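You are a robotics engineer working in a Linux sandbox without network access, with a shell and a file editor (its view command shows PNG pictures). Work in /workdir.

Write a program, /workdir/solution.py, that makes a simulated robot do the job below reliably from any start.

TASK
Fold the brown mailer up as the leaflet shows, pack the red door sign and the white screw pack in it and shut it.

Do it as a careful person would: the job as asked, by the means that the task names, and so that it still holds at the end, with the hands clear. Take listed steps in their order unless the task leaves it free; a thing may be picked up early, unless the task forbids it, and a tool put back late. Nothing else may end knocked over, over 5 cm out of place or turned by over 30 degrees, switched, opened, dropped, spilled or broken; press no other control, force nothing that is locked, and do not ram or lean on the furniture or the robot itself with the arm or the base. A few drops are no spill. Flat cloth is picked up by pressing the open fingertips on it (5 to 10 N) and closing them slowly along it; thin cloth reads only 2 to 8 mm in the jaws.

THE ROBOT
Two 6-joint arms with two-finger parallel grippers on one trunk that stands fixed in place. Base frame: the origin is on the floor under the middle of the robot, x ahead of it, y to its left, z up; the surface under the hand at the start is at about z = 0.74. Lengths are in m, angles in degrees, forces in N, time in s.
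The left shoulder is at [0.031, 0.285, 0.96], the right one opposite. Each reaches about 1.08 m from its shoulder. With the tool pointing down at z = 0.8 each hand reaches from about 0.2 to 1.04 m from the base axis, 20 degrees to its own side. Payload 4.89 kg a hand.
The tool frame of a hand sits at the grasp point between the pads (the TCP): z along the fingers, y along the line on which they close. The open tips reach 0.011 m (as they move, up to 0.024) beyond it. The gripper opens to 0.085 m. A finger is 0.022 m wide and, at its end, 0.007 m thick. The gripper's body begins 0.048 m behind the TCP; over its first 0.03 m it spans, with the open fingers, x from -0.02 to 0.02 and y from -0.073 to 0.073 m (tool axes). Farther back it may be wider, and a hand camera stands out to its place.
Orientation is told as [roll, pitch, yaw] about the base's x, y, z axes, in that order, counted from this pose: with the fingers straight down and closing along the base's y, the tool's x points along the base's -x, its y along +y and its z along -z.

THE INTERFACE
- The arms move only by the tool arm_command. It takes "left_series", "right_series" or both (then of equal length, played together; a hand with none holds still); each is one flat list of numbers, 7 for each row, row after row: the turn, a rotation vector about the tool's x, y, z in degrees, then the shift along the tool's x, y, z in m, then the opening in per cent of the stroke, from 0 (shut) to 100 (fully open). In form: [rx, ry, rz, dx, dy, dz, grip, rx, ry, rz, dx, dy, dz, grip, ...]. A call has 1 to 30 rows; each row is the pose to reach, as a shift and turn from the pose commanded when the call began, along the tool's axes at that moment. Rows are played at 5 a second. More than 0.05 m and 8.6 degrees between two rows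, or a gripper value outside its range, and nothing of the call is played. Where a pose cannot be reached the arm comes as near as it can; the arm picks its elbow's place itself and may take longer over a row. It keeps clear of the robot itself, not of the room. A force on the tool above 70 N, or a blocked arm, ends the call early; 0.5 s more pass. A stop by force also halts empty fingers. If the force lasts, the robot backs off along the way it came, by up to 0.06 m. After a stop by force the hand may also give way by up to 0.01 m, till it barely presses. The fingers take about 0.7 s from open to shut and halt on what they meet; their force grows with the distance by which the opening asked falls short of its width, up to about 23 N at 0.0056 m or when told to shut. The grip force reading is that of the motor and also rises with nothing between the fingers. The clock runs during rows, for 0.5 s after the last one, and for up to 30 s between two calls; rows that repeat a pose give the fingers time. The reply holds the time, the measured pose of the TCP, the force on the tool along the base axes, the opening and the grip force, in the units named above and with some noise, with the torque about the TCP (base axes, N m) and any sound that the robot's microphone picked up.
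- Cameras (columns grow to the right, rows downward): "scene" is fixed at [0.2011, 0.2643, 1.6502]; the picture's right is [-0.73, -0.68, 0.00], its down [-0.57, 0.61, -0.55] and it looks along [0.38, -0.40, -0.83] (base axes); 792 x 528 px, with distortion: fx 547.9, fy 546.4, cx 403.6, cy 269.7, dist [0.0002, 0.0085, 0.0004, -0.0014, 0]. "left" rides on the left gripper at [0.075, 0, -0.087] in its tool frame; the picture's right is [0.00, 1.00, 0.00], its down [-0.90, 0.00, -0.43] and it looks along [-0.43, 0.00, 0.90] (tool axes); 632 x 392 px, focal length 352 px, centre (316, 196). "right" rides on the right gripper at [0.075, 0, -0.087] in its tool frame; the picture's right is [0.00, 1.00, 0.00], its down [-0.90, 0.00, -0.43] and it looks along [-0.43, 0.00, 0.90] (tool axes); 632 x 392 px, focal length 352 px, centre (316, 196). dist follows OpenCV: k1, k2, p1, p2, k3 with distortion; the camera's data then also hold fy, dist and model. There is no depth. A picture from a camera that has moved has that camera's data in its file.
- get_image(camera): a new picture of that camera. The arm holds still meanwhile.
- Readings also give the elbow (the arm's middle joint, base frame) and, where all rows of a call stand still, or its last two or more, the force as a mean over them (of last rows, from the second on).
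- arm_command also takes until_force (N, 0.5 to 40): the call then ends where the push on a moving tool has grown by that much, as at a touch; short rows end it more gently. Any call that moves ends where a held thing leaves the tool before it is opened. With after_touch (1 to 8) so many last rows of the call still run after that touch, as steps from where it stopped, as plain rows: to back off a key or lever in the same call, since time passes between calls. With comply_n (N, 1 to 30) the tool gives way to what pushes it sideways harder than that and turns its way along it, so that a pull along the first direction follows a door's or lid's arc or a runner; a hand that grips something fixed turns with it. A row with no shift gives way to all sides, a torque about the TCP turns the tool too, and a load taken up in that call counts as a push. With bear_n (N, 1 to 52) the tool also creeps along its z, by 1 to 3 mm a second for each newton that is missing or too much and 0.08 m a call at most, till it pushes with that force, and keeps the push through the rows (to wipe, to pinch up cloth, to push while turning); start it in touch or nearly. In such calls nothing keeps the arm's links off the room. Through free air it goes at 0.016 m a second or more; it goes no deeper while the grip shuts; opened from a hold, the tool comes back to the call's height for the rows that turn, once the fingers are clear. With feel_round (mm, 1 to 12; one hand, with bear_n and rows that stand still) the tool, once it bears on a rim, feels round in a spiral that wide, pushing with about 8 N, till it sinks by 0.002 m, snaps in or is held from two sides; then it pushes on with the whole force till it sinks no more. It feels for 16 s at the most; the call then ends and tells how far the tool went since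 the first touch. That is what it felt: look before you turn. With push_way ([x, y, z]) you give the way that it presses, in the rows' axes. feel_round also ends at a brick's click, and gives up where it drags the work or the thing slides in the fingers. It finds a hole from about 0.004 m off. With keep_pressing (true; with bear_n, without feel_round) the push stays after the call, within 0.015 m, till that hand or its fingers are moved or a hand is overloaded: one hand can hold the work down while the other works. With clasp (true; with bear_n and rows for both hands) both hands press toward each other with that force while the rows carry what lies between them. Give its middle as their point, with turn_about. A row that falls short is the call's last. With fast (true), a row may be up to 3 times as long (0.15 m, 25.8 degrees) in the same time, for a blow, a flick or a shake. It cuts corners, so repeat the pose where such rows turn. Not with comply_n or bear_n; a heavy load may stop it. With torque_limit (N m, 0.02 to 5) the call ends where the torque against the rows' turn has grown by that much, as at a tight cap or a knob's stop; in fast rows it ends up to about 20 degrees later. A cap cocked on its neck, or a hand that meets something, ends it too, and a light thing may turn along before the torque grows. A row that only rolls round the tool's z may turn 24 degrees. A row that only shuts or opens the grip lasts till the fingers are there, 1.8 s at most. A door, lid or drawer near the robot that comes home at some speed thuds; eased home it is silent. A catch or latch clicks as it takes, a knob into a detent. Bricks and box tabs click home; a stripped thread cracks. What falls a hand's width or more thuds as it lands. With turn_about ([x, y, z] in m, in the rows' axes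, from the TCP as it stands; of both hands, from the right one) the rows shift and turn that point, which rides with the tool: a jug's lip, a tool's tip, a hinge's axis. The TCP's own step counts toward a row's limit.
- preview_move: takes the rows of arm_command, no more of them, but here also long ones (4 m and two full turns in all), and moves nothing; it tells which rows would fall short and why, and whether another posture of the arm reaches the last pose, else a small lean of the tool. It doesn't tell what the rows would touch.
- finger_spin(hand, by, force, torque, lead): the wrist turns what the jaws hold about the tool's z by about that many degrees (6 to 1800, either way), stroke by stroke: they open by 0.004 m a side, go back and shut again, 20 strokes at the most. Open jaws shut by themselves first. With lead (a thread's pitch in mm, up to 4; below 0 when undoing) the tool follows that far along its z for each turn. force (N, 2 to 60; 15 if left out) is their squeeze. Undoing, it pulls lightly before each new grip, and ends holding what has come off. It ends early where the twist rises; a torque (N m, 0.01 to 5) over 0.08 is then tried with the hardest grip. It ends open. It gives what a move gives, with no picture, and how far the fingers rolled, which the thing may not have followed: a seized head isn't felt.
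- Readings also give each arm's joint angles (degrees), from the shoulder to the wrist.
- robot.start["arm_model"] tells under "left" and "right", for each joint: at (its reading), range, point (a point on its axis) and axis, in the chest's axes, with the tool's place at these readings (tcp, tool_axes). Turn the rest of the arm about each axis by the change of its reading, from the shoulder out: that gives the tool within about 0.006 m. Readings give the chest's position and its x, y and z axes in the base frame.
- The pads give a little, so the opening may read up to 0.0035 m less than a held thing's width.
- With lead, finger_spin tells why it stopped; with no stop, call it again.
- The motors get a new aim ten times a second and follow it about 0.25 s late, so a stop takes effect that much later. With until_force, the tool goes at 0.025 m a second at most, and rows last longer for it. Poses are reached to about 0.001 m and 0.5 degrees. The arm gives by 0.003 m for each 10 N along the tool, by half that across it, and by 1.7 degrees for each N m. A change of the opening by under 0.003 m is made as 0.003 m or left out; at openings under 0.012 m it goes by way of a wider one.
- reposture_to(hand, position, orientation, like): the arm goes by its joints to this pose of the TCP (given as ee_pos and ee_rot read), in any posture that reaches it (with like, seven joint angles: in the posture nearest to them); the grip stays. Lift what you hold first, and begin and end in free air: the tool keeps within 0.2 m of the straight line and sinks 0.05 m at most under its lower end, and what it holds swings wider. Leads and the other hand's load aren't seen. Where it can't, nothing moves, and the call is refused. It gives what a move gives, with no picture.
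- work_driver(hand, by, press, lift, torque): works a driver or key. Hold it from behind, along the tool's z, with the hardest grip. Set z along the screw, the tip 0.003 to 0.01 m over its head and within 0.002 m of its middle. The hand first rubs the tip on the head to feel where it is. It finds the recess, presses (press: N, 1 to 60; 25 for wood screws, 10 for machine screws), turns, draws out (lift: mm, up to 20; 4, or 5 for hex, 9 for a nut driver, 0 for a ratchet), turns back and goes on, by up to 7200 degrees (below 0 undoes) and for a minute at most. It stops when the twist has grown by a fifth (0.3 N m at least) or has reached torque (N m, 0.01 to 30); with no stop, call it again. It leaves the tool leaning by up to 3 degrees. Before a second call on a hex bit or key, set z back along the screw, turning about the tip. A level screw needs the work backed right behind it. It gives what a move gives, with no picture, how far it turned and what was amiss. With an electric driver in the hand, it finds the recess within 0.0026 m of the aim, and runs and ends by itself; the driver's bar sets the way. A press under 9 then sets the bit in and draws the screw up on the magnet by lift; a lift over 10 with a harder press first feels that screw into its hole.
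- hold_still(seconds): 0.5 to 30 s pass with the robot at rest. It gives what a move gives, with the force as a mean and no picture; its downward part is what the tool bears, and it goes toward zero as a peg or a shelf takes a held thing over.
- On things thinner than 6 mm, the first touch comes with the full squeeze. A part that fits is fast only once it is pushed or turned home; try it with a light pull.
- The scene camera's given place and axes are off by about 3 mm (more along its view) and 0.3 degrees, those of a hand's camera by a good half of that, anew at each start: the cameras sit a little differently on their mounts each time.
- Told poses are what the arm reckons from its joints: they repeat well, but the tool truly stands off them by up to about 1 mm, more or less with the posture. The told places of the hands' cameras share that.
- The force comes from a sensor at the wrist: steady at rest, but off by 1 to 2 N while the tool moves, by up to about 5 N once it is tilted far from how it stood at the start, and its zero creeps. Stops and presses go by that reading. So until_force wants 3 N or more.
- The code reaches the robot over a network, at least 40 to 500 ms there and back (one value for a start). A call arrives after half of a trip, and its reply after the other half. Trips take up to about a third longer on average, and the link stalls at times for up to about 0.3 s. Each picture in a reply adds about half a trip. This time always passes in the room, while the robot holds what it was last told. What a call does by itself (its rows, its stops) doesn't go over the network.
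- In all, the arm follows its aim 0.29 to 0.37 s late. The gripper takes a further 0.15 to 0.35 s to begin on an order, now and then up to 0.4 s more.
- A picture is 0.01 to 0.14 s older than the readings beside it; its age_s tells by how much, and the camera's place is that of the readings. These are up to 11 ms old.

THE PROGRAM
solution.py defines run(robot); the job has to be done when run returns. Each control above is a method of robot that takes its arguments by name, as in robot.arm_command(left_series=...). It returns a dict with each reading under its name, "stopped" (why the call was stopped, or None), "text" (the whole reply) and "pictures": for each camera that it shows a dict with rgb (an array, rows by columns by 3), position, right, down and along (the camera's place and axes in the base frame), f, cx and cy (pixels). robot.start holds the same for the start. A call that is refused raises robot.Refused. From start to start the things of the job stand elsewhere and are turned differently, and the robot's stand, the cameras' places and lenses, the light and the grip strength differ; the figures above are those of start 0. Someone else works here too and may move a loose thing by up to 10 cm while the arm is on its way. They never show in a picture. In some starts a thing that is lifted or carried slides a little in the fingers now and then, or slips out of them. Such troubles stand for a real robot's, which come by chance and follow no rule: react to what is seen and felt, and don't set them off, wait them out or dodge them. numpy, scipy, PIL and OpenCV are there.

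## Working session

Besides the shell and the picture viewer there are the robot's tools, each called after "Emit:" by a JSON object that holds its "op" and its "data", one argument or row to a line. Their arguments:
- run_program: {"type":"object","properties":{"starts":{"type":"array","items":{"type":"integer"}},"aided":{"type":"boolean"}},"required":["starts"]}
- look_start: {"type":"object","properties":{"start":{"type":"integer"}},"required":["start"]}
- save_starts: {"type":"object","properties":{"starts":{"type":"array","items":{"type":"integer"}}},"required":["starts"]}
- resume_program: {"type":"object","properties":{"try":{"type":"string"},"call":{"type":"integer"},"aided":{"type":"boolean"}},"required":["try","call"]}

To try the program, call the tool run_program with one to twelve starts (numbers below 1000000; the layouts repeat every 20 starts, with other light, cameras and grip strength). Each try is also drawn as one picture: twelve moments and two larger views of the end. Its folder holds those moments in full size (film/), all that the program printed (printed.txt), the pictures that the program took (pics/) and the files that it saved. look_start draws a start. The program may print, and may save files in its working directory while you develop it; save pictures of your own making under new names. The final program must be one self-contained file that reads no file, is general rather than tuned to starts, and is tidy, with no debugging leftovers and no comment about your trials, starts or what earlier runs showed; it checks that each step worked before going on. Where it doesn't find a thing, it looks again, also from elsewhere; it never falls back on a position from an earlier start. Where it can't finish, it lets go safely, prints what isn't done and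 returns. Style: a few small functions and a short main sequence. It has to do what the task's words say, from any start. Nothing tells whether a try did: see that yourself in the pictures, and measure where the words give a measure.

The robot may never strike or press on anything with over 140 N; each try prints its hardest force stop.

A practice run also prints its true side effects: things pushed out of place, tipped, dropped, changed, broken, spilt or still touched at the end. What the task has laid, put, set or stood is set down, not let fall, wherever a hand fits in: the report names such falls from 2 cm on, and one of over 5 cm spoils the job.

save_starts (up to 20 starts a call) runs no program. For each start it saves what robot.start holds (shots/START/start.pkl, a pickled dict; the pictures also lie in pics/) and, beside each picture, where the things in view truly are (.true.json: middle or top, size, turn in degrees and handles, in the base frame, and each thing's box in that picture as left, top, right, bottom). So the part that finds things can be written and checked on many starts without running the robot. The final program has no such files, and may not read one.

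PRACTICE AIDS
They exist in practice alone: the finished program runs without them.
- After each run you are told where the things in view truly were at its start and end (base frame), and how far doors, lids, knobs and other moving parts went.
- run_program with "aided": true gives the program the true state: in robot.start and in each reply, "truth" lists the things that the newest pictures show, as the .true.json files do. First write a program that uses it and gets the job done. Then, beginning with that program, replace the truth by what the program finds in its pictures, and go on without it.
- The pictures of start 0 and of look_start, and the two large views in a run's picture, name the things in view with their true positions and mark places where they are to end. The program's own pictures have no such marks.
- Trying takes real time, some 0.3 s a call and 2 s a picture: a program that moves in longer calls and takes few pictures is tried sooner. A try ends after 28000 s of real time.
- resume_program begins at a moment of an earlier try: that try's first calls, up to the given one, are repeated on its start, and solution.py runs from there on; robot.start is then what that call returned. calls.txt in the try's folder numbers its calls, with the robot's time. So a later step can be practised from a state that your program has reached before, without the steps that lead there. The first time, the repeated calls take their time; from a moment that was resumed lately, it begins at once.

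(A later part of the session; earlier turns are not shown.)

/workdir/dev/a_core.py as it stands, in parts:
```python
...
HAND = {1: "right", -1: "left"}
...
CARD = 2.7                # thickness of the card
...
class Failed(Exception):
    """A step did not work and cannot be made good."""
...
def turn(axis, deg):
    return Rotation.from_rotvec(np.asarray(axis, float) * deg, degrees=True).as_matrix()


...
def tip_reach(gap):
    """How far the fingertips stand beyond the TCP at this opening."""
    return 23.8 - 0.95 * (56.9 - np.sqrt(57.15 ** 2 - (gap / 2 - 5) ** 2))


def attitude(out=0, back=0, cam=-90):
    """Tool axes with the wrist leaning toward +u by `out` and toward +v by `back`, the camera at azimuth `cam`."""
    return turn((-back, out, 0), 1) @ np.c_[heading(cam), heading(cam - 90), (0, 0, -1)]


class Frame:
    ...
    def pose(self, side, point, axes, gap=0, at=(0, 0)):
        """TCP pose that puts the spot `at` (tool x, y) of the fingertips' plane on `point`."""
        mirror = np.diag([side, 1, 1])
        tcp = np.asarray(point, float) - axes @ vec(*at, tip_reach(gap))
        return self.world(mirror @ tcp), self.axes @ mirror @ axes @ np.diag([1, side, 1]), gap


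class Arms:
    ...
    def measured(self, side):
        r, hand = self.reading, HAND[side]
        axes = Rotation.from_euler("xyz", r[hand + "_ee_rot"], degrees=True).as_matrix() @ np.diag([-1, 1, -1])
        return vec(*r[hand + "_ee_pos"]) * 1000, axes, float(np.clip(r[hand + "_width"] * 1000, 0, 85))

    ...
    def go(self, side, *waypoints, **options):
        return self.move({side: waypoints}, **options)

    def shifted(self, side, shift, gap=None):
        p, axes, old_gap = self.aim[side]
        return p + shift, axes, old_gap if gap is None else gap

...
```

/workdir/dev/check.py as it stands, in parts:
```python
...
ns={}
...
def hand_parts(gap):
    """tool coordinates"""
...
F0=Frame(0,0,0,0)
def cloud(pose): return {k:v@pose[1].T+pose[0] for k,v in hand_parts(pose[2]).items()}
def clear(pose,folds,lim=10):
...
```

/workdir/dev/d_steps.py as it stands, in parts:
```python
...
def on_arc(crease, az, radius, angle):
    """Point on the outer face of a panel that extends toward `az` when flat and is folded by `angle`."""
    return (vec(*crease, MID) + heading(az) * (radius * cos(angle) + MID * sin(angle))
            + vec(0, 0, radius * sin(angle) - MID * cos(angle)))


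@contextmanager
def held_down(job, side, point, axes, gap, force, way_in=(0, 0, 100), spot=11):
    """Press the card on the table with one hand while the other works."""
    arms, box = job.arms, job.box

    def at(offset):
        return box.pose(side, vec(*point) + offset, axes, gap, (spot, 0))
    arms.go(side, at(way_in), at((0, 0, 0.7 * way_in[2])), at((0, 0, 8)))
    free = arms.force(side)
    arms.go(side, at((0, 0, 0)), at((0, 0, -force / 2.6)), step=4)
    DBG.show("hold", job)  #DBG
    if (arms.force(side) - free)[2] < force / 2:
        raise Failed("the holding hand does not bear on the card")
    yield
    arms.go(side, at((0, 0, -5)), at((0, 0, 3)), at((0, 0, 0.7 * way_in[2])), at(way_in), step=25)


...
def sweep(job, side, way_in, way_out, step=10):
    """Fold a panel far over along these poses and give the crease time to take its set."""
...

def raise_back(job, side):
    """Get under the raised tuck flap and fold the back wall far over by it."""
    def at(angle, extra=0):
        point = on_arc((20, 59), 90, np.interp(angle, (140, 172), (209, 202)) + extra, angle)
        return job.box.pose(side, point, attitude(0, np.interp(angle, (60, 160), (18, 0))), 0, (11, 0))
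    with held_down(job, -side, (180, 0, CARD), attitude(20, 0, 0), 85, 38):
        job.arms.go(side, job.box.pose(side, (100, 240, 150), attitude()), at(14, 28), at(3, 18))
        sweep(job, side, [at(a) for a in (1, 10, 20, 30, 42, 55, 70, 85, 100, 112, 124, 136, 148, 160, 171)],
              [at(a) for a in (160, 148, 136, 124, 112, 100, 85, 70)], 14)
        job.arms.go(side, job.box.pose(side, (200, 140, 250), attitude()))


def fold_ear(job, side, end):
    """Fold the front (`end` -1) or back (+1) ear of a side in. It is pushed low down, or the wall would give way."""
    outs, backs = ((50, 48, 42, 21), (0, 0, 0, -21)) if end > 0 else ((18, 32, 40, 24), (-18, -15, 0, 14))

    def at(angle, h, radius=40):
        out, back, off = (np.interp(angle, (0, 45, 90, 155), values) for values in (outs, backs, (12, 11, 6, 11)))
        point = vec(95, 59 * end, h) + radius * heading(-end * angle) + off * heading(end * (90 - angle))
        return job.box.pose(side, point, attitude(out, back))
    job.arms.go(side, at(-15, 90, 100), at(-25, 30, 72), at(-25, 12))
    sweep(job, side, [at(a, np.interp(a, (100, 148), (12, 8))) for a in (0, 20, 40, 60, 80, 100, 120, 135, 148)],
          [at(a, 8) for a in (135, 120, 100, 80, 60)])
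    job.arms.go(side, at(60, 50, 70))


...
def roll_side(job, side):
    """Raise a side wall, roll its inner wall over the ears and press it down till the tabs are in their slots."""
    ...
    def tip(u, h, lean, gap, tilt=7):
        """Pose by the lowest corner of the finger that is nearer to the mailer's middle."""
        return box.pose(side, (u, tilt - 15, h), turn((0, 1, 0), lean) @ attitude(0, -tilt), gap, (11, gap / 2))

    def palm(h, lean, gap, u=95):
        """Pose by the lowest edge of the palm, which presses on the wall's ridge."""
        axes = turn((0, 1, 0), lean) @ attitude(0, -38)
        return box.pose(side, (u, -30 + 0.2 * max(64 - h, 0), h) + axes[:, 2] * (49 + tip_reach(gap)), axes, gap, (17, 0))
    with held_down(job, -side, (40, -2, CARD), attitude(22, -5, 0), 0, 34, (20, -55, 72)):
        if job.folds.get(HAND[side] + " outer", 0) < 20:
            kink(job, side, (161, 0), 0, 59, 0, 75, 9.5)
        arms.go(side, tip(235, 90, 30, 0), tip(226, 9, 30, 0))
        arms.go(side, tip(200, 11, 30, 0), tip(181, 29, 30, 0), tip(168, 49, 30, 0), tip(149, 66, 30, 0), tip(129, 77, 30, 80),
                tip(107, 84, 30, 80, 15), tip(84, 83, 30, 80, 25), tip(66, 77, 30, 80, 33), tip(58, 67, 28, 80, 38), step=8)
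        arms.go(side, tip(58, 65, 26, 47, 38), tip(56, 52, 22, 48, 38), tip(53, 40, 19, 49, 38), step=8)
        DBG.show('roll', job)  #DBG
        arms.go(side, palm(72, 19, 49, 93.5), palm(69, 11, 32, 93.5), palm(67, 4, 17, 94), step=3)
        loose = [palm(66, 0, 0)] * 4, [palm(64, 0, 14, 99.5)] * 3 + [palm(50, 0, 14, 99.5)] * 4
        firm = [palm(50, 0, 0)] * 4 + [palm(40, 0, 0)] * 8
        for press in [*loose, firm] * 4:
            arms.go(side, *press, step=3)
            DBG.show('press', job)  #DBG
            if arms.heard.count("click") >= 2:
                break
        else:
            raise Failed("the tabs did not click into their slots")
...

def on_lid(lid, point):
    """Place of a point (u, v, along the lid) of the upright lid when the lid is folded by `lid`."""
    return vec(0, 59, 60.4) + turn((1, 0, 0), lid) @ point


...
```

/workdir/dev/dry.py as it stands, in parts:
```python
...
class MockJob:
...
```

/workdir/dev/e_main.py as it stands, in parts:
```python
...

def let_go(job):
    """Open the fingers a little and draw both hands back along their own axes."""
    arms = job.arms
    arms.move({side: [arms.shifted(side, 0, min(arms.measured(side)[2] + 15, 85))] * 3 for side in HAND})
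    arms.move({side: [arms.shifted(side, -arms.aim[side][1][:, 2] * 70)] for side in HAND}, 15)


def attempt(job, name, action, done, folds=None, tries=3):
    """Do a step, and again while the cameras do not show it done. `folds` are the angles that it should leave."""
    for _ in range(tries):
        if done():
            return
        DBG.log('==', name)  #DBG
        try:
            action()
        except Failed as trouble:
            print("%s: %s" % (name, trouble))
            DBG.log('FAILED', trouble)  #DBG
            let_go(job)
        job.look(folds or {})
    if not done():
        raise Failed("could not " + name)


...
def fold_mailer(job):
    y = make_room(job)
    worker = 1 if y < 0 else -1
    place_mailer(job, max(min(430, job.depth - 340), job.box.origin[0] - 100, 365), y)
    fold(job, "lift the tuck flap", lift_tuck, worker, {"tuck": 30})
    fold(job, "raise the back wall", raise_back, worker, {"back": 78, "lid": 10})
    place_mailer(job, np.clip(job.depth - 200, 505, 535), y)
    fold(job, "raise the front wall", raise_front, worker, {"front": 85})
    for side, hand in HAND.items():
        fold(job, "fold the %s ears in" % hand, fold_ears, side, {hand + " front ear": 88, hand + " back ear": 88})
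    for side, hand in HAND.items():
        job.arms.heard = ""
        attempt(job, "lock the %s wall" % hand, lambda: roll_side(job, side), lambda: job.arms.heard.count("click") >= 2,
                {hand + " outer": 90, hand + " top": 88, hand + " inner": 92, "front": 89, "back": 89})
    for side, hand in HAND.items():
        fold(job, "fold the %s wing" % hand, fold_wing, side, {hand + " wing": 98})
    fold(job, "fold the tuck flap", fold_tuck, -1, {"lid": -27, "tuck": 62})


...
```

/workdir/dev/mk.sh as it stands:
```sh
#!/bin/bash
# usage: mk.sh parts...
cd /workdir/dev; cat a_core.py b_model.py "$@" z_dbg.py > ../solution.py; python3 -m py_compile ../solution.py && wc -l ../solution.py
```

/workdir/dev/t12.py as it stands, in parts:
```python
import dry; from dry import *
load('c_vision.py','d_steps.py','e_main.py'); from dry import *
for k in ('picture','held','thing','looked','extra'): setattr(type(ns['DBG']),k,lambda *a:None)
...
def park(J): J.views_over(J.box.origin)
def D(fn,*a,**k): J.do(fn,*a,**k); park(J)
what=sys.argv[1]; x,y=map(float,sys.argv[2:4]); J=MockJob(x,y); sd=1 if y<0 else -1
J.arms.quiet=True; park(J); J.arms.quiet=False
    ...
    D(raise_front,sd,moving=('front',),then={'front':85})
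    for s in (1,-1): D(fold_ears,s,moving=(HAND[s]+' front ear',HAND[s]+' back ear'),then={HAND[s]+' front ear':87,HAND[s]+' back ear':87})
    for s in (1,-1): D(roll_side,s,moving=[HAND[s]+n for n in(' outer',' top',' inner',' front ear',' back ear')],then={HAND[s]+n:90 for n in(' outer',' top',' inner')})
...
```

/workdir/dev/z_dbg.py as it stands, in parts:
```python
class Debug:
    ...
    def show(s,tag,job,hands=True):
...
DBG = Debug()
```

```bash
cd /workdir/dev; python3 - <<'E'
s=open('d_steps.py').read()
s=s.replace('''held_down(job, -side, (40, -2, CARD), attitude(22, -5, 0), 0, 34, (20, -55, 72))''','''held_down(job, -side, *HOLD)''')
s=s.replace('''        arms.go(side, tip(58, 65, 26, 47, 38), tip(56, 52, 22, 48, 38), tip(53, 40, 19, 49, 38), step=8)
        DBG.show('roll', job)  #DBG
        arms.go(side, palm(72, 19, 49, 93.5), palm(69, 11, 32, 93.5), palm(67, 4, 17, 94), step=3)
''','''        arms.go(side, *[tip(*station, 38) for station in ((58, 65, 26, 47), (57, 54, 22, 48), (60, 44, 18, 46), (66, 35, 14, 39),
                                                          (74, 29, 9, 30), (82, 25, 4, 20))], palm(67, 4, 17, 94), step=5)
        DBG.show('roll', job)  #DBG
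''')
open('/tmp/d_try.py','w').write(s)
E
cp /tmp/d_try.py d_try.py; cat > t14.py <<'E'
import sys; sys.argv=[sys.argv[0]]+sys.argv[1:]
src=open('t12.py').read().split("what=sys.argv")[0].replace('d_steps.py','d_try.py'); exec(src)
for spec in sys.argv[1:]:
  u,v,out,back,cam,wu,wv,wh=map(float,spec.split(','))
  ns['HOLD']=((u,v,CARD),attitude(out,back,cam),0,36,(wu,wv,wh)); print('#',spec)
  for y,s in ((-100,1),(-100,-1)):
    J=MockJob(515,y); J.arms.quiet=True; park(J); J.arms.quiet=False; o=HAND[-s]
    J.folds={'back':90,'front':89,'lid':10,'tuck':26,**{h+e:88 for h in HAND.values() for e in(' front ear',' back ear')},o+' outer':90,o+' top':88,o+' inner':92}
    J.moving=[HAND[s]+n for n in(' outer',' top',' inner',' front ear',' back ear')]; roll_side(J,s)
E
(python3 t14.py 25,-10,12,-23,-90,10,-42,100 > /tmp/b.txt 2>&1 &); python3 t14.py 40,-2,22,-5,0,20,-55,72 2>&1 | cut -c1-220; sleep 5; cut -c1-220 /tmp/b.txt; sed -n 1,40p check.py
```

```text
# 40,-2,22,-5,0,20,-55,72
   held_down:18<__enter__:141 l:lid/link 0@13/16; l:tuck/body 0@13/16; l:tuck/backbox 5@13/16
   held_down:20<__enter__:141 l:front/link 0@2/6; l:lid/link 0@0/6; l:tuck/body 6@0/6
   held_down:25<__exit__:148 l:front/link 0@0/7; l:lid/link 0@0/7; l:tuck/body 0@3/7; l:tuck/backbox 5@3/7
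   held_down:18<__enter__:141 r:lid/link 0@13/16; r:tuck/body 0@13/16; r:tuck/backbox 5@13/16
   held_down:20<__enter__:141 r:front/link 0@2/6; r:lid/link 0@0/6; r:tuck/body 6@0/6
   held_down:25<__exit__:148 r:front/link 0@0/7; r:lid/link 0@0/7; r:tuck/body 0@3/7; r:tuck/backbox 5@3/7
# 25,-10,12,-23,-90,10,-42,100
   held_down:18<__enter__:141 l:left top/link 3@10/11; l:left inner/link 3@10/11
   held_down:20<__enter__:141 l:left front ear/link 1@2/6; l:left outer/link 0@2/6; l:left top/link 0@0/6; l:left inner/link 0@1/6
   roll_side:158 HANDS -0@14/15
   roll_side:164 HANDS 1@0/5
   roll_side:170 HANDS -2@2/3
   held_down:25<__exit__:148 HANDS -1@4/8; l:left front ear/link 1@0/8; l:left outer/link 0@0/8; l:left top/link 0@0/8; l:left inner/link 0@0/8
   held_down:18<__enter__:141 r:right top/link 3@10/11; r:right inner/link 3@10/11
   held_down:20<__enter__:141 r:right front ear/link 1@2/6; r:right outer/link 0@2/6; r:right top/link 0@0/6; r:right inner/link 0@1/6
   roll_side:158 HANDS -0@14/15
   roll_side:164 HANDS 1@0/5
   roll_side:170 HANDS -2@2/3
   held_down:25<__exit__:148 HANDS -1@4/8; r:right front ear/link 1@0/8; r:right outer/link 0@0/8; r:right top/link 0@0/8; r:right inner/link 0@0/8
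"""offline clearance checks: hand vs card, hand vs hand, arm links"""
import sys,pickle,numpy as np
ns={}
exec(open('/workdir/dev/a_core.py').read()+open('/workdir/dev/b_model.py').read(),ns); globals().update(ns)
from scipy.spatial import cKDTree
np.set_printoptions(precision=1,suppress=True,linewidth=200)
def box(lo,hi,d=3):
    g=np.stack(np.meshgrid(*[np.linspace(a,b,max(2,int(abs(b-a)/d)+1)) for a,b in zip(lo,hi)],indexing='ij'),-1)
    m=np.ones(g.shape[:3],bool); m[1:-1,1:-1,1:-1]=0; return g[m]
def capsule(a,b,r,x,d=4):
    a,b=vec(*a),vec(*b); n=int(np.linalg.norm(b-a)/d)+2
    return np.array([(xx,*(a+(b-a)*t+r*vec(cos(k),sin(k)))) for t in np.linspace(0,1,n) for k in range(0,360,45) for xx in (-x,0,x)])
def hand_parts(gap):
    """tool coordinates"""
    z=tip_reach(gap); w=gap/2; P={}
    two=lambda p: np.r_[p,p*[1,-1,1]]
    P['pad']=two(np.r_[box((-11,w,z-38),(11,w+6.8,z-2.5),2.5),box((-11,w,z-2.5),(11,w+3.5,z),2.5)])
    P['holder']=two(box((-7.5,w+6.8,z-40),(7.5,w+13,z-6)))
    t=gap/85; top=(59+9*t**.5,-66-26*t)
    P['link']=two(np.r_[capsule((w+8,z-45),(w+26,z-51),6,14),capsule((w+26,z-51),top,6,13.5),capsule((w+8,z-45),(14,-85),6,19.5),capsule(top,(30,-92),6,8)])
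    P['body']=np.r_[box((-15,-22,-62),(15,22,-49),4),box((-15,-42,-100),(15,42,-70),5),[(37.5*cos(a),37.5*sin(a),zz) for a in range(0,360,12) for zz in range(-190,-95,6)]]
    P['wrist']=np.array([(42*cos(a),42*sin(a),zz) for a in range(0,360,12) for zz in range(-305,-190,8)])
    P['backbox']=box((-53,-18,-135),(-30,18,-86),4)
    P['camera']=np.r_[box((62,-14,-120),(98,14,-83),4),box((35,-6,-125),(62,6,-105),5)]
    return P
def poly_dist(p,poly):
    poly=np.array(poly,float); a=poly; b=np.roll(poly,-1,0); d=b-a
    t=np.clip(((p[:,None]-a)*d).sum(-1)/(d*d).sum(-1),0,1); dist=np.linalg.norm(p[:,None]-a-t[...,None]*d,axis=-1).min(1)
    cr=((a[:,1]>p[:,1:2])!=(b[:,1]>p[:,1:2]))&(p[:,:1]<a[:,0]+(p[:,1:2]-a[:,1])*d[:,0]/np.where(d[:,1]==0,1e-9,d[:,1]))
    return np.where(cr.sum(1)%2==1,0,dist)
F0=Frame(0,0,0,0)
def cloud(pose): return {k:v@pose[1].T+pose[0] for k,v in hand_parts(pose[2]).items()}
def clear(pose,folds,lim=10):
    out={}; C=cloud(pose)
    for k,P in C.items():
        if P[:,2].min()<lim: out['table',k]=P[:,2].min()
    for n,(R,t) in placed_panels(folds).items():
        if abs(R[2,2])>.999 and abs(t[2])<.5: continue
        for k,P in C.items():
            q=(P-t)@R; m=np.abs(q[:,2]-MID)<lim+2
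```

```bash
cd /workdir/dev; cat > t15.py <<'E'
from check import *
import check
from scipy.optimize import differential_evolution as de
_c={}
def pts(g):
    g=int(round(g/4)*4)
    if g not in _c: _c[g]=hand_parts(g)
    return _c[g]
check.cloud=lambda pose:{k:v@pose[1].T+pose[0] for k,v in pts(pose[2]).items()}
def tip(u, h, lean, gap, tilt=7): return F0.pose(1, (u, tilt - 15, h), turn((0, 1, 0), lean) @ attitude(0, -tilt), gap, (11, gap / 2))
def palm(h, lean, gap, u=95):
    axes = turn((0, 1, 0), lean) @ attitude(0, -38)
    return F0.pose(1, (u, -30 + 0.2 * max(64 - h, 0), h) + axes[:, 2] * (49 + tip_reach(gap)), axes, gap, (17, 0))
W=[tip(58,67,28,80,38),tip(57,54,22,48,38),tip(66,35,14,39,38),palm(64,0,14),palm(60,0,0),palm(100,0,26),palm(150,0,26),F0.pose(1,(150,0,59),attitude(8,0,-90),56,(0,-28)),F0.pose(1,(150,0,59),attitude(8,0,-90),56,(0,28))]
tree=cKDTree(np.concatenate([np.concatenate(list(check.cloud(p).values())) for p in W]))
folds={'back':90,'front':89,'lid':float(sys.argv[1]),'tuck':26,'left outer':90,'left top':88,'left inner':92,'right outer':90,'right top':10,'right inner':110}
def ev(x,show=False):
    u,v,out,back,cam=x; A=attitude(out,back,cam); spot=11 if A[2,0]<0 else -11
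    P=F0.pose(-1,(u,v,CARD),A,0,(spot,0)); c={k:d for k,d in clear(P,folds,16).items() if k[0]!='table'}
    c['hands']=tree.query(np.concatenate(list(check.cloud(P).values()))[::3])[0].min()-8
    if show: print(np.round(x),spot,{k:round(float(d),1) for k,d in c.items() if d<16})
    return -min(c.values())
for cams in ((-100,-60),(-60,-25),(-25,10),(10,60)):
    r=de(ev,[(-10,70),(-30,40),(0,35),(-35,5),cams],maxiter=14,popsize=7,seed=1,polish=False); ev(r.x,True)
E
(timeout 500 python3 t15.py 5 > /tmp/b.txt 2>&1 &); timeout 500 python3 t15.py 10; sleep 10; cat /tmp/b.txt
```

```text
[ 29.  -6.   8. -22. -61.] 11 {('front', 'link'): 9.1, ('front', 'body'): 14.0, ('left outer', 'link'): 15.0, ('left top', 'link'): 10.0, ('left inner', 'link'): 9.9, 'hands': 10.6}
[ 27.   3.  12. -16. -48.] 11 {('front', 'link'): 12.0, ('lid', 'link'): 12.0, ('lid', 'backbox'): 15.5, ('left wing', 'link'): 14.6, ('left top', 'link'): 13.1, ('left inner', 'link'): 12.8, 'hands': 13.1}
[ 12. -16.  29.  -2. -22.] 11 {('front', 'link'): 2.2, ('lid', 'link'): 2.6, ('tuck', 'body'): 5.7, ('tuck', 'wrist'): 6.4, ('left front ear', 'camera'): 6.1, ('left outer', 'camera'): 13.2, ('left top', 'link'): 15.0, ('left top', 'camera'): 12.6, ('left inner', 'link'): 14.7}
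[ 3. 21. 22.  1. 29.] 11 {('back', 'link'): 1.6, ('lid', 'link'): 0.0, ('lid', 'body'): 0.0, ('lid', 'camera'): 0.0, ('tuck', 'body'): 0.0, ('tuck', 'wrist'): 7.8, ('left back ear', 'camera'): 15.9, ('left wing', 'body'): 0.5, ('left wing', 'camera'): 0.0, 'hands': 14.4}
[ 29.  12.   1. -16. -99.] 11 {('lid', 'backbox'): 7.5, ('tuck', 'backbox'): 14.9, ('left top', 'link'): 12.1, ('left inner', 'link'): 12.0, 'hands': 7.7}
[ 34.  10.   9. -19. -48.] 11 {('front', 'link'): 11.5, ('lid', 'link'): 14.2, ('left wing', 'link'): 15.4, ('left top', 'link'): 12.4, ('left inner', 'link'): 12.2, 'hands': 13.3}
[58. -5.  6. -5.  5.] 11 {('front', 'link'): 3.3, ('lid', 'link'): 3.2, ('tuck', 'body'): 10.3, ('tuck', 'wrist'): 7.7}
[ 34. -12.  22.   3.  27.] 11 {('front', 'link'): 2.9, ('lid', 'link'): 2.8, ('tuck', 'body'): 4.7, ('tuck', 'wrist'): 3.7, ('left front ear', 'link'): 11.0, ('left wing', 'camera'): 14.3, ('left outer', 'link'): 10.2, ('left top', 'link'): 5.1, ('left inner', 'link'): 4.9}
```

```bash
cd /workdir/dev; sed -i 's/for y,s in ((-100,1),(-100,-1)):/for y,s in ((Y,1),(Y,-1)):/; s/^for spec in sys.argv\[1:\]:/Y=float(sys.argv[1])\nfor spec in sys.argv[2:]:/' t14.py; (python3 t14.py -100 28,3,11,-17,-48,15,-32,80 > /tmp/b.txt 2>&1 &); python3 t14.py 80 28,3,11,-17,-48,15,-32,80 2>&1 | cut -c1-220; sleep 5; cut -c1-220 /tmp/b.txt
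```

```text
# 28,3,11,-17,-48,15,-32,80
   held_down:18<__enter__:141 l:tuck/backbox 0@8/11; l:lid/link 4@8/11; l:tuck/body 4@8/11
   roll_side:158 HANDS 3@14/15
   roll_side:164 HANDS 3@0/5
   roll_side:170 HANDS 1@2/3
   held_down:25<__exit__:148 l:tuck/backbox 0@3/7; l:lid/link 4@4/7; l:tuck/body 4@4/7
   held_down:18<__enter__:141 r:tuck/backbox 0@8/11; r:lid/link 4@8/11; r:tuck/body 4@8/11
   roll_side:158 HANDS 3@14/15
   roll_side:164 HANDS 3@0/5
   roll_side:170 HANDS 1@2/3
   held_down:25<__exit__:148 r:tuck/backbox 0@3/7; r:lid/link 4@4/7; r:tuck/body 4@4/7
# 28,3,11,-17,-48,15,-32,80
   held_down:18<__enter__:141 l:tuck/backbox 0@8/11; l:lid/link 4@8/11; l:tuck/body 4@8/11
   roll_side:158 HANDS 3@14/15
   roll_side:164 HANDS 3@0/5
   roll_side:170 HANDS 1@2/3
   held_down:25<__exit__:148 l:tuck/backbox 0@3/7; l:lid/link 4@4/7; l:tuck/body 4@4/7
   held_down:18<__enter__:141 r:tuck/backbox 0@8/11; r:lid/link 4@8/11; r:tuck/body 4@8/11
   roll_side:158 HANDS 3@14/15
   roll_side:164 HANDS 3@0/5
   roll_side:170 HANDS 1@2/3
   held_down:25<__exit__:148 r:tuck/backbox 0@3/7; r:lid/link 4@4/7; r:tuck/body 4@4/7
```

```bash
cd /workdir/dev; sed -i 's/at(way_in), at((0, 0, 0.7 \* way_in\[2\])), at((0, 0, 8)))/at(way_in), at((0, 0, 8)))/; s/at((0, 0, 3)), at((0, 0, 0.7 \* way_in\[2\])), at(way_in)/at((0, 0, 8)), at(way_in)/' d_try.py; (python3 t14.py -100 28,3,14,-17,-48,25,-50,110 > /tmp/b.txt 2>&1 &); python3 t14.py 80 28,3,13,-16,-45,30,-60,130 2>&1 | cut -c1-220; sleep 5; cut -c1-220 /tmp/b.txt
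```

```text
# 28,3,13,-16,-45,30,-60,130
   roll_side:170 HANDS 6@2/3
   roll_side:170 HANDS 6@2/3
# 28,3,14,-17,-48,25,-50,110
   roll_side:170 HANDS 5@2/3
   roll_side:170 HANDS 5@2/3
```

```bash
cd /workdir/dev; cp d_try.py d_steps.py; python3 - <<'E'
s=open('d_steps.py').read()
s=s.replace('held_down(job, -side, *HOLD)','held_down(job, -side, (28, 3, CARD), attitude(13, -16, -45), 0, 34, (30, -60, 130))')
a=s.index('        arms.go(side, *[tip(*station'); b=s.index('def on_lid')
s=s[:a]+'''        arms.go(side, tip(58, 65, 26, 47, 38), tip(57, 54, 22, 48, 38), tip(60, 44, 18, 46, 38), tip(66, 35, 14, 39, 38),
                tip(74, 29, 9, 30, 38), tip(82, 25, 4, 20, 38), step=4)
        DBG.show('roll', job)  #DBG
        arms.go(side, palm(67, 4, 17, 94), *[palm(66, 0, 0)] * 4, step=3)
        DBG.show('shut', job)  #DBG
        loose = [palm(63, 0, 14, 99.5)] * 3 + [palm(50, 0, 14, 99.5)] * 4
        firm = [palm(50, 0, 0)] * 4 + [palm(42, 0, 0)] * 6
        for press in [loose, firm, [palm(61, 0, 0)] * 2] * 4:
            arms.go(side, *press, step=3)
            DBG.show('press', job)  #DBG
            if arms.heard.count("click") >= 2:
                break
        else:
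            raise Failed("the tabs did not click into their slots")
        arms.go(side, *[palm(58, 0, 14, 97)] * 4, palm(70, 0, 26), step=6)
        arms.go(side, palm(150, 4, 26, 100))


'''+s[b:]
a=s.index('def raise_back'); b=s.index('def fold_ear(')
s=s[:a]+'''def raise_back(job, side):
    """Get under the raised tuck flap, lift the lid by it, then push nearer to the crease to fold the back wall far over."""
    def at(angle, radius=209):
        return job.box.pose(side, on_arc((20, 59), 90, radius, angle), attitude(0, np.interp(angle, (60, 120), (18, 12))), 0, (11, 0))
    over = [at(a) for a in (70, 85, 100, 112, 126)] + [at(130, 170), at(130, 95), at(143, 95), at(156, 95)]
    with held_down(job, -side, (180, 0, CARD), attitude(20, 0, 0), 85, 38):
        job.arms.go(side, job.box.pose(side, (100, 240, 150), attitude()), at(14, 237), at(3, 227))
        sweep(job, side, [at(a) for a in (1, 10, 20, 30, 42, 55)] + over, over[::-1], 14)
        job.arms.go(side, job.box.pose(side, (200, 140, 250), attitude()))


'''+s[b:]
s=s.replace('''@contextmanager
def held_down''','''def let_go(job, side, wider):
    """Open a hand somewhat and draw it back along its own axis."""
    arms = job.arms
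    arms.go(side, *[arms.shifted(side, 0, min(arms.measured(side)[2] + wider, 85))] * 4)
    arms.go(side, arms.shifted(side, -arms.aim[side][1][:, 2] * 70), step=12)


@contextmanager
def held_down''')
s=s.replace('''    yield
    arms.go(side, at((0, 0, -5)), at((0, 0, 8)), at(way_in), step=25)
''','''    try:
        yield
    except Failed:
        let_go(job, -side, 35)
        raise
    finally:
        arms.go(side, at((0, 0, -5)), at((0, 0, 8)), at(way_in), step=25)
''')
open('d_steps.py','w').write(s)
s=open('e_main.py').read()
a=s.index('def let_go'); b=s.index('def attempt'); s=s[:a]+s[b:]
s=s.replace('            let_go(job)\n','            for side in HAND:\n                let_go(job, side, 6)\n')
s=s.replace('{"back": 78, "lid": 10}','{"back": 85, "lid": 5}')
open('e_main.py','w').write(s)
E
cat > t16.py <<'E'
import sys
exec(open('t12.py').read().split("what=sys.argv")[0])
J=MockJob(float(sys.argv[1]),-20); J.arms.quiet=True; park(J); J.arms.quiet=False
# panels follow the finger
for ang,rad,lid in ((100,209,5),(112,209,10),(126,209,15),(130,170,12),(130,130,8),(130,95,5),(143,95,5),(156,95,5)):
    P=F0.pose(1,on_arc((20,59),90,rad,ang),attitude(0,np.interp(ang,(60,120),(18,12))),0,(11,0))
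    best=None
    for back in np.arange(80,170,.5):
        c=clear(P,{'back':back,'lid':lid,'tuck':24},15); d=min([v for k,v in c.items() if k[1]=='pad'],default=9)
        if d<1: best=back
    c=clear(P,{'back':best,'lid':lid,'tuck':24},25); print(ang,rad,'back',best,{k:round(float(v)) for k,v in c.items()})
J.folds={'tuck':24}; D(raise_back,1,moving=('tuck','lid','back','left wing','right wing'))
E
python3 t16.py 365; python3 t12.py rest 510 -20 2>&1 | grep -v '\[.* s\]' | grep -v "pad 0@" | cut -c1-200
```

```text
100 209 back 92.0 {('tuck', 'pad'): 0, ('tuck', 'holder'): 6}
112 209 back 100.5 {('lid', 'pad'): 25, ('tuck', 'pad'): 0, ('tuck', 'holder'): 7}
126 209 back 110.5 {('lid', 'pad'): 21, ('tuck', 'pad'): 0, ('tuck', 'holder'): 6}
130 170 back 122.0 {('lid', 'pad'): 0, ('lid', 'holder'): 7, ('tuck', 'pad'): 3, ('tuck', 'holder'): 7}
130 130 back 126.0 {('lid', 'pad'): 1, ('lid', 'holder'): 8}
130 95 back 128.5 {('back', 'pad'): 22, ('lid', 'pad'): 1, ('lid', 'holder'): 8}
143 95 back 141.5 {('back', 'pad'): 18, ('back', 'holder'): 25, ('lid', 'pad'): 1, ('lid', 'holder'): 8}
156 95 back 154.5 {('back', 'pad'): 15, ('back', 'holder'): 21, ('lid', 'pad'): 1, ('lid', 'holder'): 7}
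raise_back 1
      [36 s]
raise_front 1
fold_ears 1
fold_ears -1
roll_side 1
   roll_side:183<do:55 HANDS 5@6/8
roll_side -1
   roll_side:183<do:55 HANDS 5@6/8
fold_wing 1
fold_wing -1
fold_tuck -1
carry
   carry:258<do:55 l:front/link 3@0/4; l:back/link 3@0/4; l:lid/link 1@0/4
   carry:259<do:55 l:lid/link 6@0/10
carry
drag 28
drag 28
drag -22
   <lambda>:4<drag:271 l:front/link 4@0/1
   drag:273<do:55 l:front/link 5@0/14
drag -22
   <lambda>:4<drag:271 r:front/link 4@0/1
   drag:273<do:55 r:front/link 5@0/14
shut_lid -1
   shut_lid:297<do:55 l:front/pad 6@0/11
```

```bash
cd /workdir/dev; sed -i 's/at(143, 95), at(156, 95)\]/at(140, 95), at(150, 95)]/' d_steps.py; ./mk.sh c_vision.py d_steps.py e_main.py
```

```text
912 ../solution.py
```

Emit:
{"op": "run_program", "data": {
  "starts": [8,5,13,4],
  "aided": true
}}

```text
start 8: the program ran to its end; ended at 651 s after 280 calls; force stops 0; side effects: none; picture: runs/045_start8/film.png
truly, at the start (base frame, m): brown mailer middle [0.446, -0.136, 0.741], turned -68.0 degrees; red door sign middle [0.429, 0.245, 0.748], turned 18.0 degrees; brown mailer inside top [0.449, -0.134, 0.743], turned -68.0 degrees; white screw pack middle [0.438, -0.395, 0.748], turned -105.0 degrees; brown mailer left lid wing middle [0.569, 0.031, 0.741], turned to 0.0 degrees (shut 90.0, open 0.0); brown mailer left back ear middle [0.481, 0.009, 0.741], turned to 0.0 degrees (shut 90.0, open 0.0); brown mailer lid middle [0.608, -0.07, 0.741], turned to -0.0 degrees (shut 90.0, open 0.0); brown mailer right inner wall middle [0.518, -0.315, 0.741], turned to 0.0 degrees (shut 90.0, open 0.0); brown mailer left wall top middle [0.385, 0.013, 0.741], turned to 0.0 degrees (shut 90.0, open 0.0); brown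 mailer left inner wall middle [0.373, 0.043, 0.741], turned to 0.0 degrees (shut 90.0, open 0.0); brown mailer tuck flap middle [0.686, -0.039, 0.741], turned to -0.0 degrees (shut 90.0, open 0.0); brown mailer left outer wall middle [0.398, -0.017, 0.741], turned to -0.0 degrees (shut 90.0, open 0.0); brown mailer back wall middle [0.528, -0.102, 0.741], turned to -0.0 degrees (shut 90.0, open 0.0); brown mailer right wall top middle [0.506, -0.285, 0.741], turned to 0.0 degrees (shut 90.0, open 0.0); brown mailer right outer wall middle [0.494, -0.254, 0.741], turned to -0.0 degrees (shut 90.0, open 0.0); brown mailer right front ear middle [0.41, -0.281, 0.741], turned to -0.0 degrees (shut 90.0, open 0.0)
truly, at the end (base frame, m): brown mailer middle [0.537, -0.081, 0.741], turned -89.0 degrees; brown mailer left wall top middle [0.536, 0.014, 0.801], turned to 85.6 degrees (shut 90.0, open 0.0); brown mailer right wall top middle [0.538, -0.177, 0.801], turned to 80.1 degrees (shut 90.0, open 0.0); brown mailer left lid wing middle [0.536, 0.004, 0.777], turned to 94.9 degrees (shut 90.0, open 0.0); brown mailer right lid wing middle [0.538, -0.167, 0.776], turned to 94.1 degrees (shut 90.0, open 0.0); brown mailer left outer wall middle [0.536, 0.017, 0.771], turned to 89.5 degrees (shut 90.0, open 0.0); brown mailer right outer wall middle [0.538, -0.18, 0.771], turned to 89.6 degrees (shut 90.0, open 0.0); brown mailer right inner wall middle [0.538, -0.173, 0.773], turned to 99.1 degrees (shut 90.0, open 0.0); brown mailer left inner wall middle [0.536, 0.01, 0.772], turned to 93.7 degrees (shut 90.0, open 0.0); brown mailer lid middle [0.537, -0.081, 0.798], turned to 91.1 degrees (shut 90.0, open 0.0); brown mailer back wall middle [0.595, -0.081, 0.771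], turned to 91.2 degrees (shut 90.0, open 0.0); brown mailer front wall middle [0.478, -0.082, 0.771], turned to 89.2 degrees (shut 90.0, open 0.0); brown mailer tuck flap middle [0.481, -0.082, 0.77], turned to 88.5 degrees (shut 90.0, open 0.0); mailer leaflet middle [0.852, -0.17, 0.873], turned -82.0 degrees
truly, parts that move: brown mailer left lid wing turns from 90 (shut) to 0 (open) degrees: 0 at the start, 0 to 160.3 on the way, 94.9 at the end; brown mailer left back ear turns from 90 (shut) to 0 (open) degrees: 0 at the start, -12.7 to 148.6 on the way, 89.5 at the end; brown mailer lid turns from 90 (shut) to 0 (open) degrees: -0 at the start, -47.6 to 91.1 on the way, 91.1 at the end; brown mailer right inner wall turns from 90 (shut) to 0 (open) degrees: 0 at the start, 0 to 124.3 on the way, 99.1 at the end; brown mailer left wall top turns from 90 (shut) to 0 (open) degrees: 0 at the start, -1.3 to 86.7 on the way, 85.6 at the end; brown mailer left inner wall turns from 90 (shut) to 0 (open) degrees: 0 at the start, 0 to 135.2 on the way, 93.7 at the end; brown mailer tuck flap turns from 90 (shut) to 0 (open) degrees: -0 at the start, -0 to 108.2 on the way, 88.5 at the end; brown mailer left outer wall turns from 90 (shut) to 0 (open) degrees: -0 at the start, -0.1 to 90.5 on the way, 89.5 at the end

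start 5: the program ran to its end; ended at 647 s after 281 calls; force stops 0; side effects: none; picture: runs/045_start5/film.png
truly, at the start (base frame, m): brown mailer middle [0.555, -0.154, 0.741], turned -67.0 degrees; red door sign middle [0.582, 0.217, 0.748], turned -175.0 degrees; brown mailer inside top [0.559, -0.153, 0.743], turned -67.0 degrees; white screw pack middle [0.609, -0.422, 0.748], turned -75.0 degrees; brown mailer right inner wall middle [0.63, -0.332, 0.741], turned to 0.0 degrees (shut 90.0, open 0.0); brown mailer right wall top middle [0.618, -0.302, 0.741], turned to 0.0 degrees (shut 90.0, open 0.0); brown mailer left inner wall middle [0.48, 0.024, 0.741], turned to 0.0 degrees (shut 90.0, open 0.0); brown mailer right front ear middle [0.522, -0.3, 0.741], turned to -0.0 degrees (shut 90.0, open 0.0); brown mailer left back ear middle [0.589, -0.009, 0.741], turned to 0.0 degrees (shut 90.0, open 0.0); brown mailer left wall top middle [0.493, -0.006, 0.741], turned to 0.0 degrees (shut 90.0, open 0.0); brown mailer right outer wall middle [0.605, -0.272, 0.741], turned to -0.0 degrees (shut 90.0, open 0.0); brown mailer left outer wall middle [0.505, -0.036, 0.741], turned to -0.0 degrees (shut 90.0, open 0.0); brown mailer left lid wing middle [0.676, 0.015, 0.741], turned to 0.0 degrees (shut 90.0, open 0.0); brown mailer left front ear middle [0.428, -0.076, 0.741], turned to -0.0 degrees (shut 90.0, open 0.0); orange t-shirt middle [0.747, -0.74, 0.775], its own corners (two of the hem, then the upper outer ends) [[0.667, -0.735, 0.742], [0.742, -0.717, 0.741], [0.764, -0.838, 0.741], [0.687, -0.667, 0.743]], the middle of its top edge [0.839, -0.792, 0.742], 17% lying open; brown mailer right back ear middle [0.683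, -0.232, 0.741], turned to 0.0 degrees (shut 90.0, open 0.0)
truly, at the end (base frame, m): brown mailer right wall top middle [0.538, -0.197, 0.801], turned to 89.4 degrees (shut 90.0, open 0.0); brown mailer left wall top middle [0.536, -0.006, 0.801], turned to 81.0 degrees (shut 90.0, open 0.0); brown mailer right lid wing middle [0.538, -0.186, 0.777], turned to 95.2 degrees (shut 90.0, open 0.0); brown mailer right outer wall middle [0.538, -0.2, 0.771], turned to 89.5 degrees (shut 90.0, open 0.0); brown mailer left lid wing middle [0.536, -0.016, 0.776], turned to 94.0 degrees (shut 90.0, open 0.0); brown mailer left outer wall middle [0.536, -0.003, 0.771], turned to 89.6 degrees (shut 90.0, open 0.0); brown mailer right inner wall middle [0.538, -0.193, 0.772], turned to 89.9 degrees (shut 90.0, open 0.0); brown mailer left inner wall middle [0.536, -0.01, 0.773], turned to 98.2 degrees (shut 90.0, open 0.0); brown mailer lid middle [0.537, -0.101, 0.798], turned to 91.2 degrees (shut 90.0, open 0.0); brown mailer back wall middle [0.595, -0.101, 0.771], turned to 91.0 degrees (shut 90.0, open 0.0); brown mailer front wall middle [0.478, -0.102, 0.771], turned to 89.3 degrees (shut 90.0, open 0.0); brown mailer tuck flap middle [0.481, -0.102, 0.77], turned to 88.3 degrees (shut 90.0, open 0.0)
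truly, parts that move: brown mailer right inner wall turns from 90 (shut) to 0 (open) degrees: 0 at the start, 0 to 122.7 on the way, 89.9 at the end; brown mailer right wall top turns from 90 (shut) to 0 (open) degrees: 0 at the start, -1.2 to 89.9 on the way, 89.4 at the end; brown mailer left inner wall turns from 90 (shut) to 0 (open) degrees: 0 at the start, 0 to 135.4 on the way, 98.2 at the end; brown mailer right front ear turns from 90 (shut) to 0 (open) degrees: -0 at the start, -27.9 to 150.3 on the way, 89.5 at the end; brown mailer left back ear turns from 90 (shut) to 0 (open) degrees: 0 at the start, -12 to 146.3 on the way, 89.5 at the end; brown mailer left wall top turns from 90 (shut) to 0 (open) degrees: 0 at the start, -1.2 to 81.6 on the way, 81 at the end; brown mailer right outer wall turns from 90 (shut) to 0 (open) degrees: -0 at the start, -0.1 to 90.6 on the way, 89.5 at the end; brown mailer left outer wall turns from 90 (shut) to 0 (open) degrees: -0 at the start, -0.1 to 90.6 on the way, 89.6 at the end

start 13: the program ran to its end; ended at 676 s after 294 calls; force stops 0; side effects: none; picture: runs/045_start13/film.png
truly, at the start (base frame, m): brown mailer middle [0.388, -0.05, 0.741], turned -49.0 degrees; red door sign middle [0.448, 0.252, 0.748], turned 172.0 degrees; brown mailer inside top [0.391, -0.048, 0.743], turned -49.0 degrees; white screw pack middle [0.492, -0.394, 0.748], turned -89.0 degrees; brown mailer tuck flap middle [0.584, 0.118, 0.741], turned to -0.0 degrees (shut 90.0, open 0.0); brown mailer lid middle [0.521, 0.064, 0.741], turned to -0.0 degrees (shut 90.0, open 0.0); brown mailer left lid wing middle [0.451, 0.147, 0.741], turned to 0.0 degrees (shut 90.0, open 0.0); brown mailer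 right lid wing middle [0.593, -0.018, 0.741], turned to 0.0 degrees (shut 90.0, open 0.0); brown mailer right inner wall middle [0.514, -0.197, 0.741], turned to 0.0 degrees (shut 90.0, open 0.0); brown mailer back wall middle [0.455, 0.007, 0.741], turned to -0.0 degrees (shut 90.0, open 0.0); brown mailer right wall top middle [0.493, -0.172, 0.741], turned to 0.0 degrees (shut 90.0, open 0.0); brown mailer left back ear middle [0.375, 0.098, 0.741], turned to 0.0 degrees (shut 90.0, open 0.0); brown mailer right outer wall middle [0.471, -0.147, 0.741], turned to -0.0 degrees (shut 90.0, open 0.0); brown mailer right front ear middle [0.401, -0.199, 0.741], turned to -0.0 degrees (shut 90.0, open 0.0); brown mailer right back ear middle [0.533, -0.085, 0.741], turned to 0.0 degrees (shut 90.0, open 0.0); brown mailer left outer wall middle [0.305, 0.047, 0.741], turned to -0.0 degrees (shut 90.0, open 0.0)
truly, at the end (base frame, m): brown mailer right wall top middle [0.529, -0.167, 0.801], turned to 81.9 degrees (shut 90.0, open 0.0); brown mailer left wall top middle [0.524, 0.023, 0.801], turned to 81.5 degrees (shut 90.0, open 0.0); brown mailer right lid wing middle [0.529, -0.157, 0.777], turned to 95.2 degrees (shut 90.0, open 0.0); brown mailer left lid wing middle [0.525, 0.014, 0.776], turned to 94.3 degrees (shut 90.0, open 0.0); brown mailer right outer wall middle [0.529, -0.17, 0.771], turned to 89.6 degrees (shut 90.0, open 0.0); brown mailer left outer wall middle [0.524, 0.027, 0.771], turned to 89.6 degrees (shut 90.0, open 0.0); brown mailer right inner wall middle [0.529, -0.163, 0.772], turned to 97.4 degrees (shut 90.0, open 0.0); brown mailer left inner wall middle [0.524, 0.02, 0.772], turned to 97.8 degrees (shut 90.0, open 0.0); brown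 mailer lid middle [0.527, -0.072, 0.798], turned to 91.3 degrees (shut 90.0, open 0.0); brown mailer back wall middle [0.585, -0.07, 0.771], turned to 91.0 degrees (shut 90.0, open 0.0); brown mailer front wall middle [0.467, -0.073, 0.771], turned to 89.4 degrees (shut 90.0, open 0.0); brown mailer tuck flap middle [0.47, -0.073, 0.77], turned to 88.3 degrees (shut 90.0, open 0.0); mailer leaflet middle [0.892, -0.161, 0.873], turned -82.0 degrees
truly, parts that move: brown mailer tuck flap turns from 90 (shut) to 0 (open) degrees: -0 at the start, -0 to 108.3 on the way, 88.3 at the end; brown mailer lid turns from 90 (shut) to 0 (open) degrees: -0 at the start, -47.5 to 91.3 on the way, 91.3 at the end; brown mailer left lid wing turns from 90 (shut) to 0 (open) degrees: 0 at the start, 0 to 160.1 on the way, 94.3 at the end; brown mailer right lid wing turns from 90 (shut) to 0 (open) degrees: 0 at the start, 0 to 161.4 on the way, 95.2 at the end; brown mailer right inner wall turns from 90 (shut) to 0 (open) degrees: 0 at the start, 0 to 125 on the way, 97.4 at the end; brown mailer back wall turns from 90 (shut) to 0 (open) degrees: -0 at the start, -0 to 141.7 on the way, 91 at the end; brown mailer right wall top turns from 90 (shut) to 0 (open) degrees: 0 at the start, -1.2 to 82.8 on the way, 81.9 at the end; brown mailer left back ear turns from 90 (shut) to 0 (open) degrees: 0 at the start, -12 to 146 on the way, 89.5 at the end
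pack the door sign: the door sign is not in the fingers

start 4: the program ran to its end; ended at 646 s after 300 calls; force stops 0; side effects: none; picture: runs/045_start4/film.png
truly, at the start (base frame, m): brown mailer middle [0.56, 0.063, 0.741], turned -64.0 degrees; red door sign middle [0.586, 0.369, 0.748], turned 134.0 degrees; brown mailer inside top [0.563, 0.065, 0.743], turned -64.0 degrees; white screw pack middle [0.591, -0.281, 0.748], turned -63.0 degrees; brown mailer left lid wing middle [0.672, 0.238, 0.741], turned to 0.0 degrees (shut 90.0, open 0.0); brown mailer left back ear middle [0.586, 0.21, 0.741], turned to 0.0 degrees (shut 90.0, open 0.0); brown mailer left inner wall middle [0.476, 0.237, 0.741], turned to 0.0 degrees (shut 90.0, open 0.0); brown mailer left wall top middle [0.49, 0.208, 0.741], turned to 0.0 degrees (shut 90.0, open 0.0); brown mailer left outer wall middle [0.505, 0.179, 0.741], turned to -0.0 degrees (shut 90.0, open 0.0); brown mailer lid middle [0.718, 0.139, 0.741], turned to -0.0 degrees (shut 90.0, open 0.0); brown mailer right inner wall middle [0.643, -0.111, 0.741], turned to 0.0 degrees (shut 90.0, open 0.0); brown mailer tuck flap middle [0.793, 0.175, 0.741], turned to -0.0 degrees (shut 90.0, open 0.0); brown mailer right front ear middle [0.534, -0.084, 0.741], turned to -0.0 degrees (shut 90.0, open 0.0); brown mailer right wall top middle [0.629, -0.082, 0.741], turned to 0.0 degrees (shut 90.0, open 0.0); brown mailer back wall middle [0.64, 0.102, 0.741], turned to -0.0 degrees (shut 90.0, open 0.0); brown mailer right outer wall middle [0.615, -0.052, 0.741], turned to -0.0 degrees (shut 90.0, open 0.0)
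truly, at the end (base frame, m): brown mailer left wall top middle [0.54, 0.128, 0.801], turned to 83.6 degrees (shut 90.0, open 0.0); brown mailer right wall top middle [0.538, -0.063, 0.801], turned to 82.0 degrees (shut 90.0, open 0.0); brown mailer left lid wing middle [0.54, 0.118, 0.777], turned to 94.6 degrees (shut 90.0, open 0.0); brown mailer left outer wall middle [0.54, 0.131, 0.771], turned to 89.6 degrees (shut 90.0, open 0.0); brown mailer right lid wing middle [0.538, -0.053, 0.776], turned to 94.8 degrees (shut 90.0, open 0.0); brown mailer right outer wall middle [0.538, -0.066, 0.771], turned to 89.6 degrees (shut 90.0, open 0.0); brown mailer left inner wall middle [0.54, 0.124, 0.772], turned to 95.7 degrees (shut 90.0, open 0.0); brown mailer right inner wall middle [0.538, -0.059, 0.772], turned to 97.2 degrees (shut 90.0, open 0.0); brown mailer lid middle [0.539, 0.033, 0.798], turned to 91.2 degrees (shut 90.0, open 0.0); brown mailer back wall middle [0.597, 0.032, 0.771], turned to 91.1 degrees (shut 90.0, open 0.0); brown mailer front wall middle [0.479, 0.033, 0.771], turned to 89.3 degrees (shut 90.0, open 0.0); brown mailer tuck flap middle [0.482, 0.033, 0.77], turned to 88.4 degrees (shut 90.0, open 0.0)
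truly, parts that move: brown mailer left lid wing turns from 90 (shut) to 0 (open) degrees: 0 at the start, 0 to 160.7 on the way, 94.6 at the end; brown mailer left back ear turns from 90 (shut) to 0 (open) degrees: 0 at the start, -11.5 to 146.3 on the way, 89.5 at the end; brown mailer left inner wall turns from 90 (shut) to 0 (open) degrees: 0 at the start, 0 to 135.6 on the way, 95.7 at the end; brown mailer left wall top turns from 90 (shut) to 0 (open) degrees: 0 at the start, -1.1 to 85.3 on the way, 83.6 at the end; brown mailer left outer wall turns from 90 (shut) to 0 (open) degrees: -0 at the start, -0.1 to 90.6 on the way, 89.6 at the end; brown mailer lid turns from 90 (shut) to 0 (open) degrees: -0 at the start, -45.8 to 91.2 on the way, 91.2 at the end; brown mailer right inner wall turns from 90 (shut) to 0 (open) degrees: 0 at the start, 0 to 125 on the way, 97.2 at the end; brown mailer tuck flap turns from 90 (shut) to 0 (open) degrees: -0 at the start, -0 to 106.9 on the way, 88.4 at the end
```

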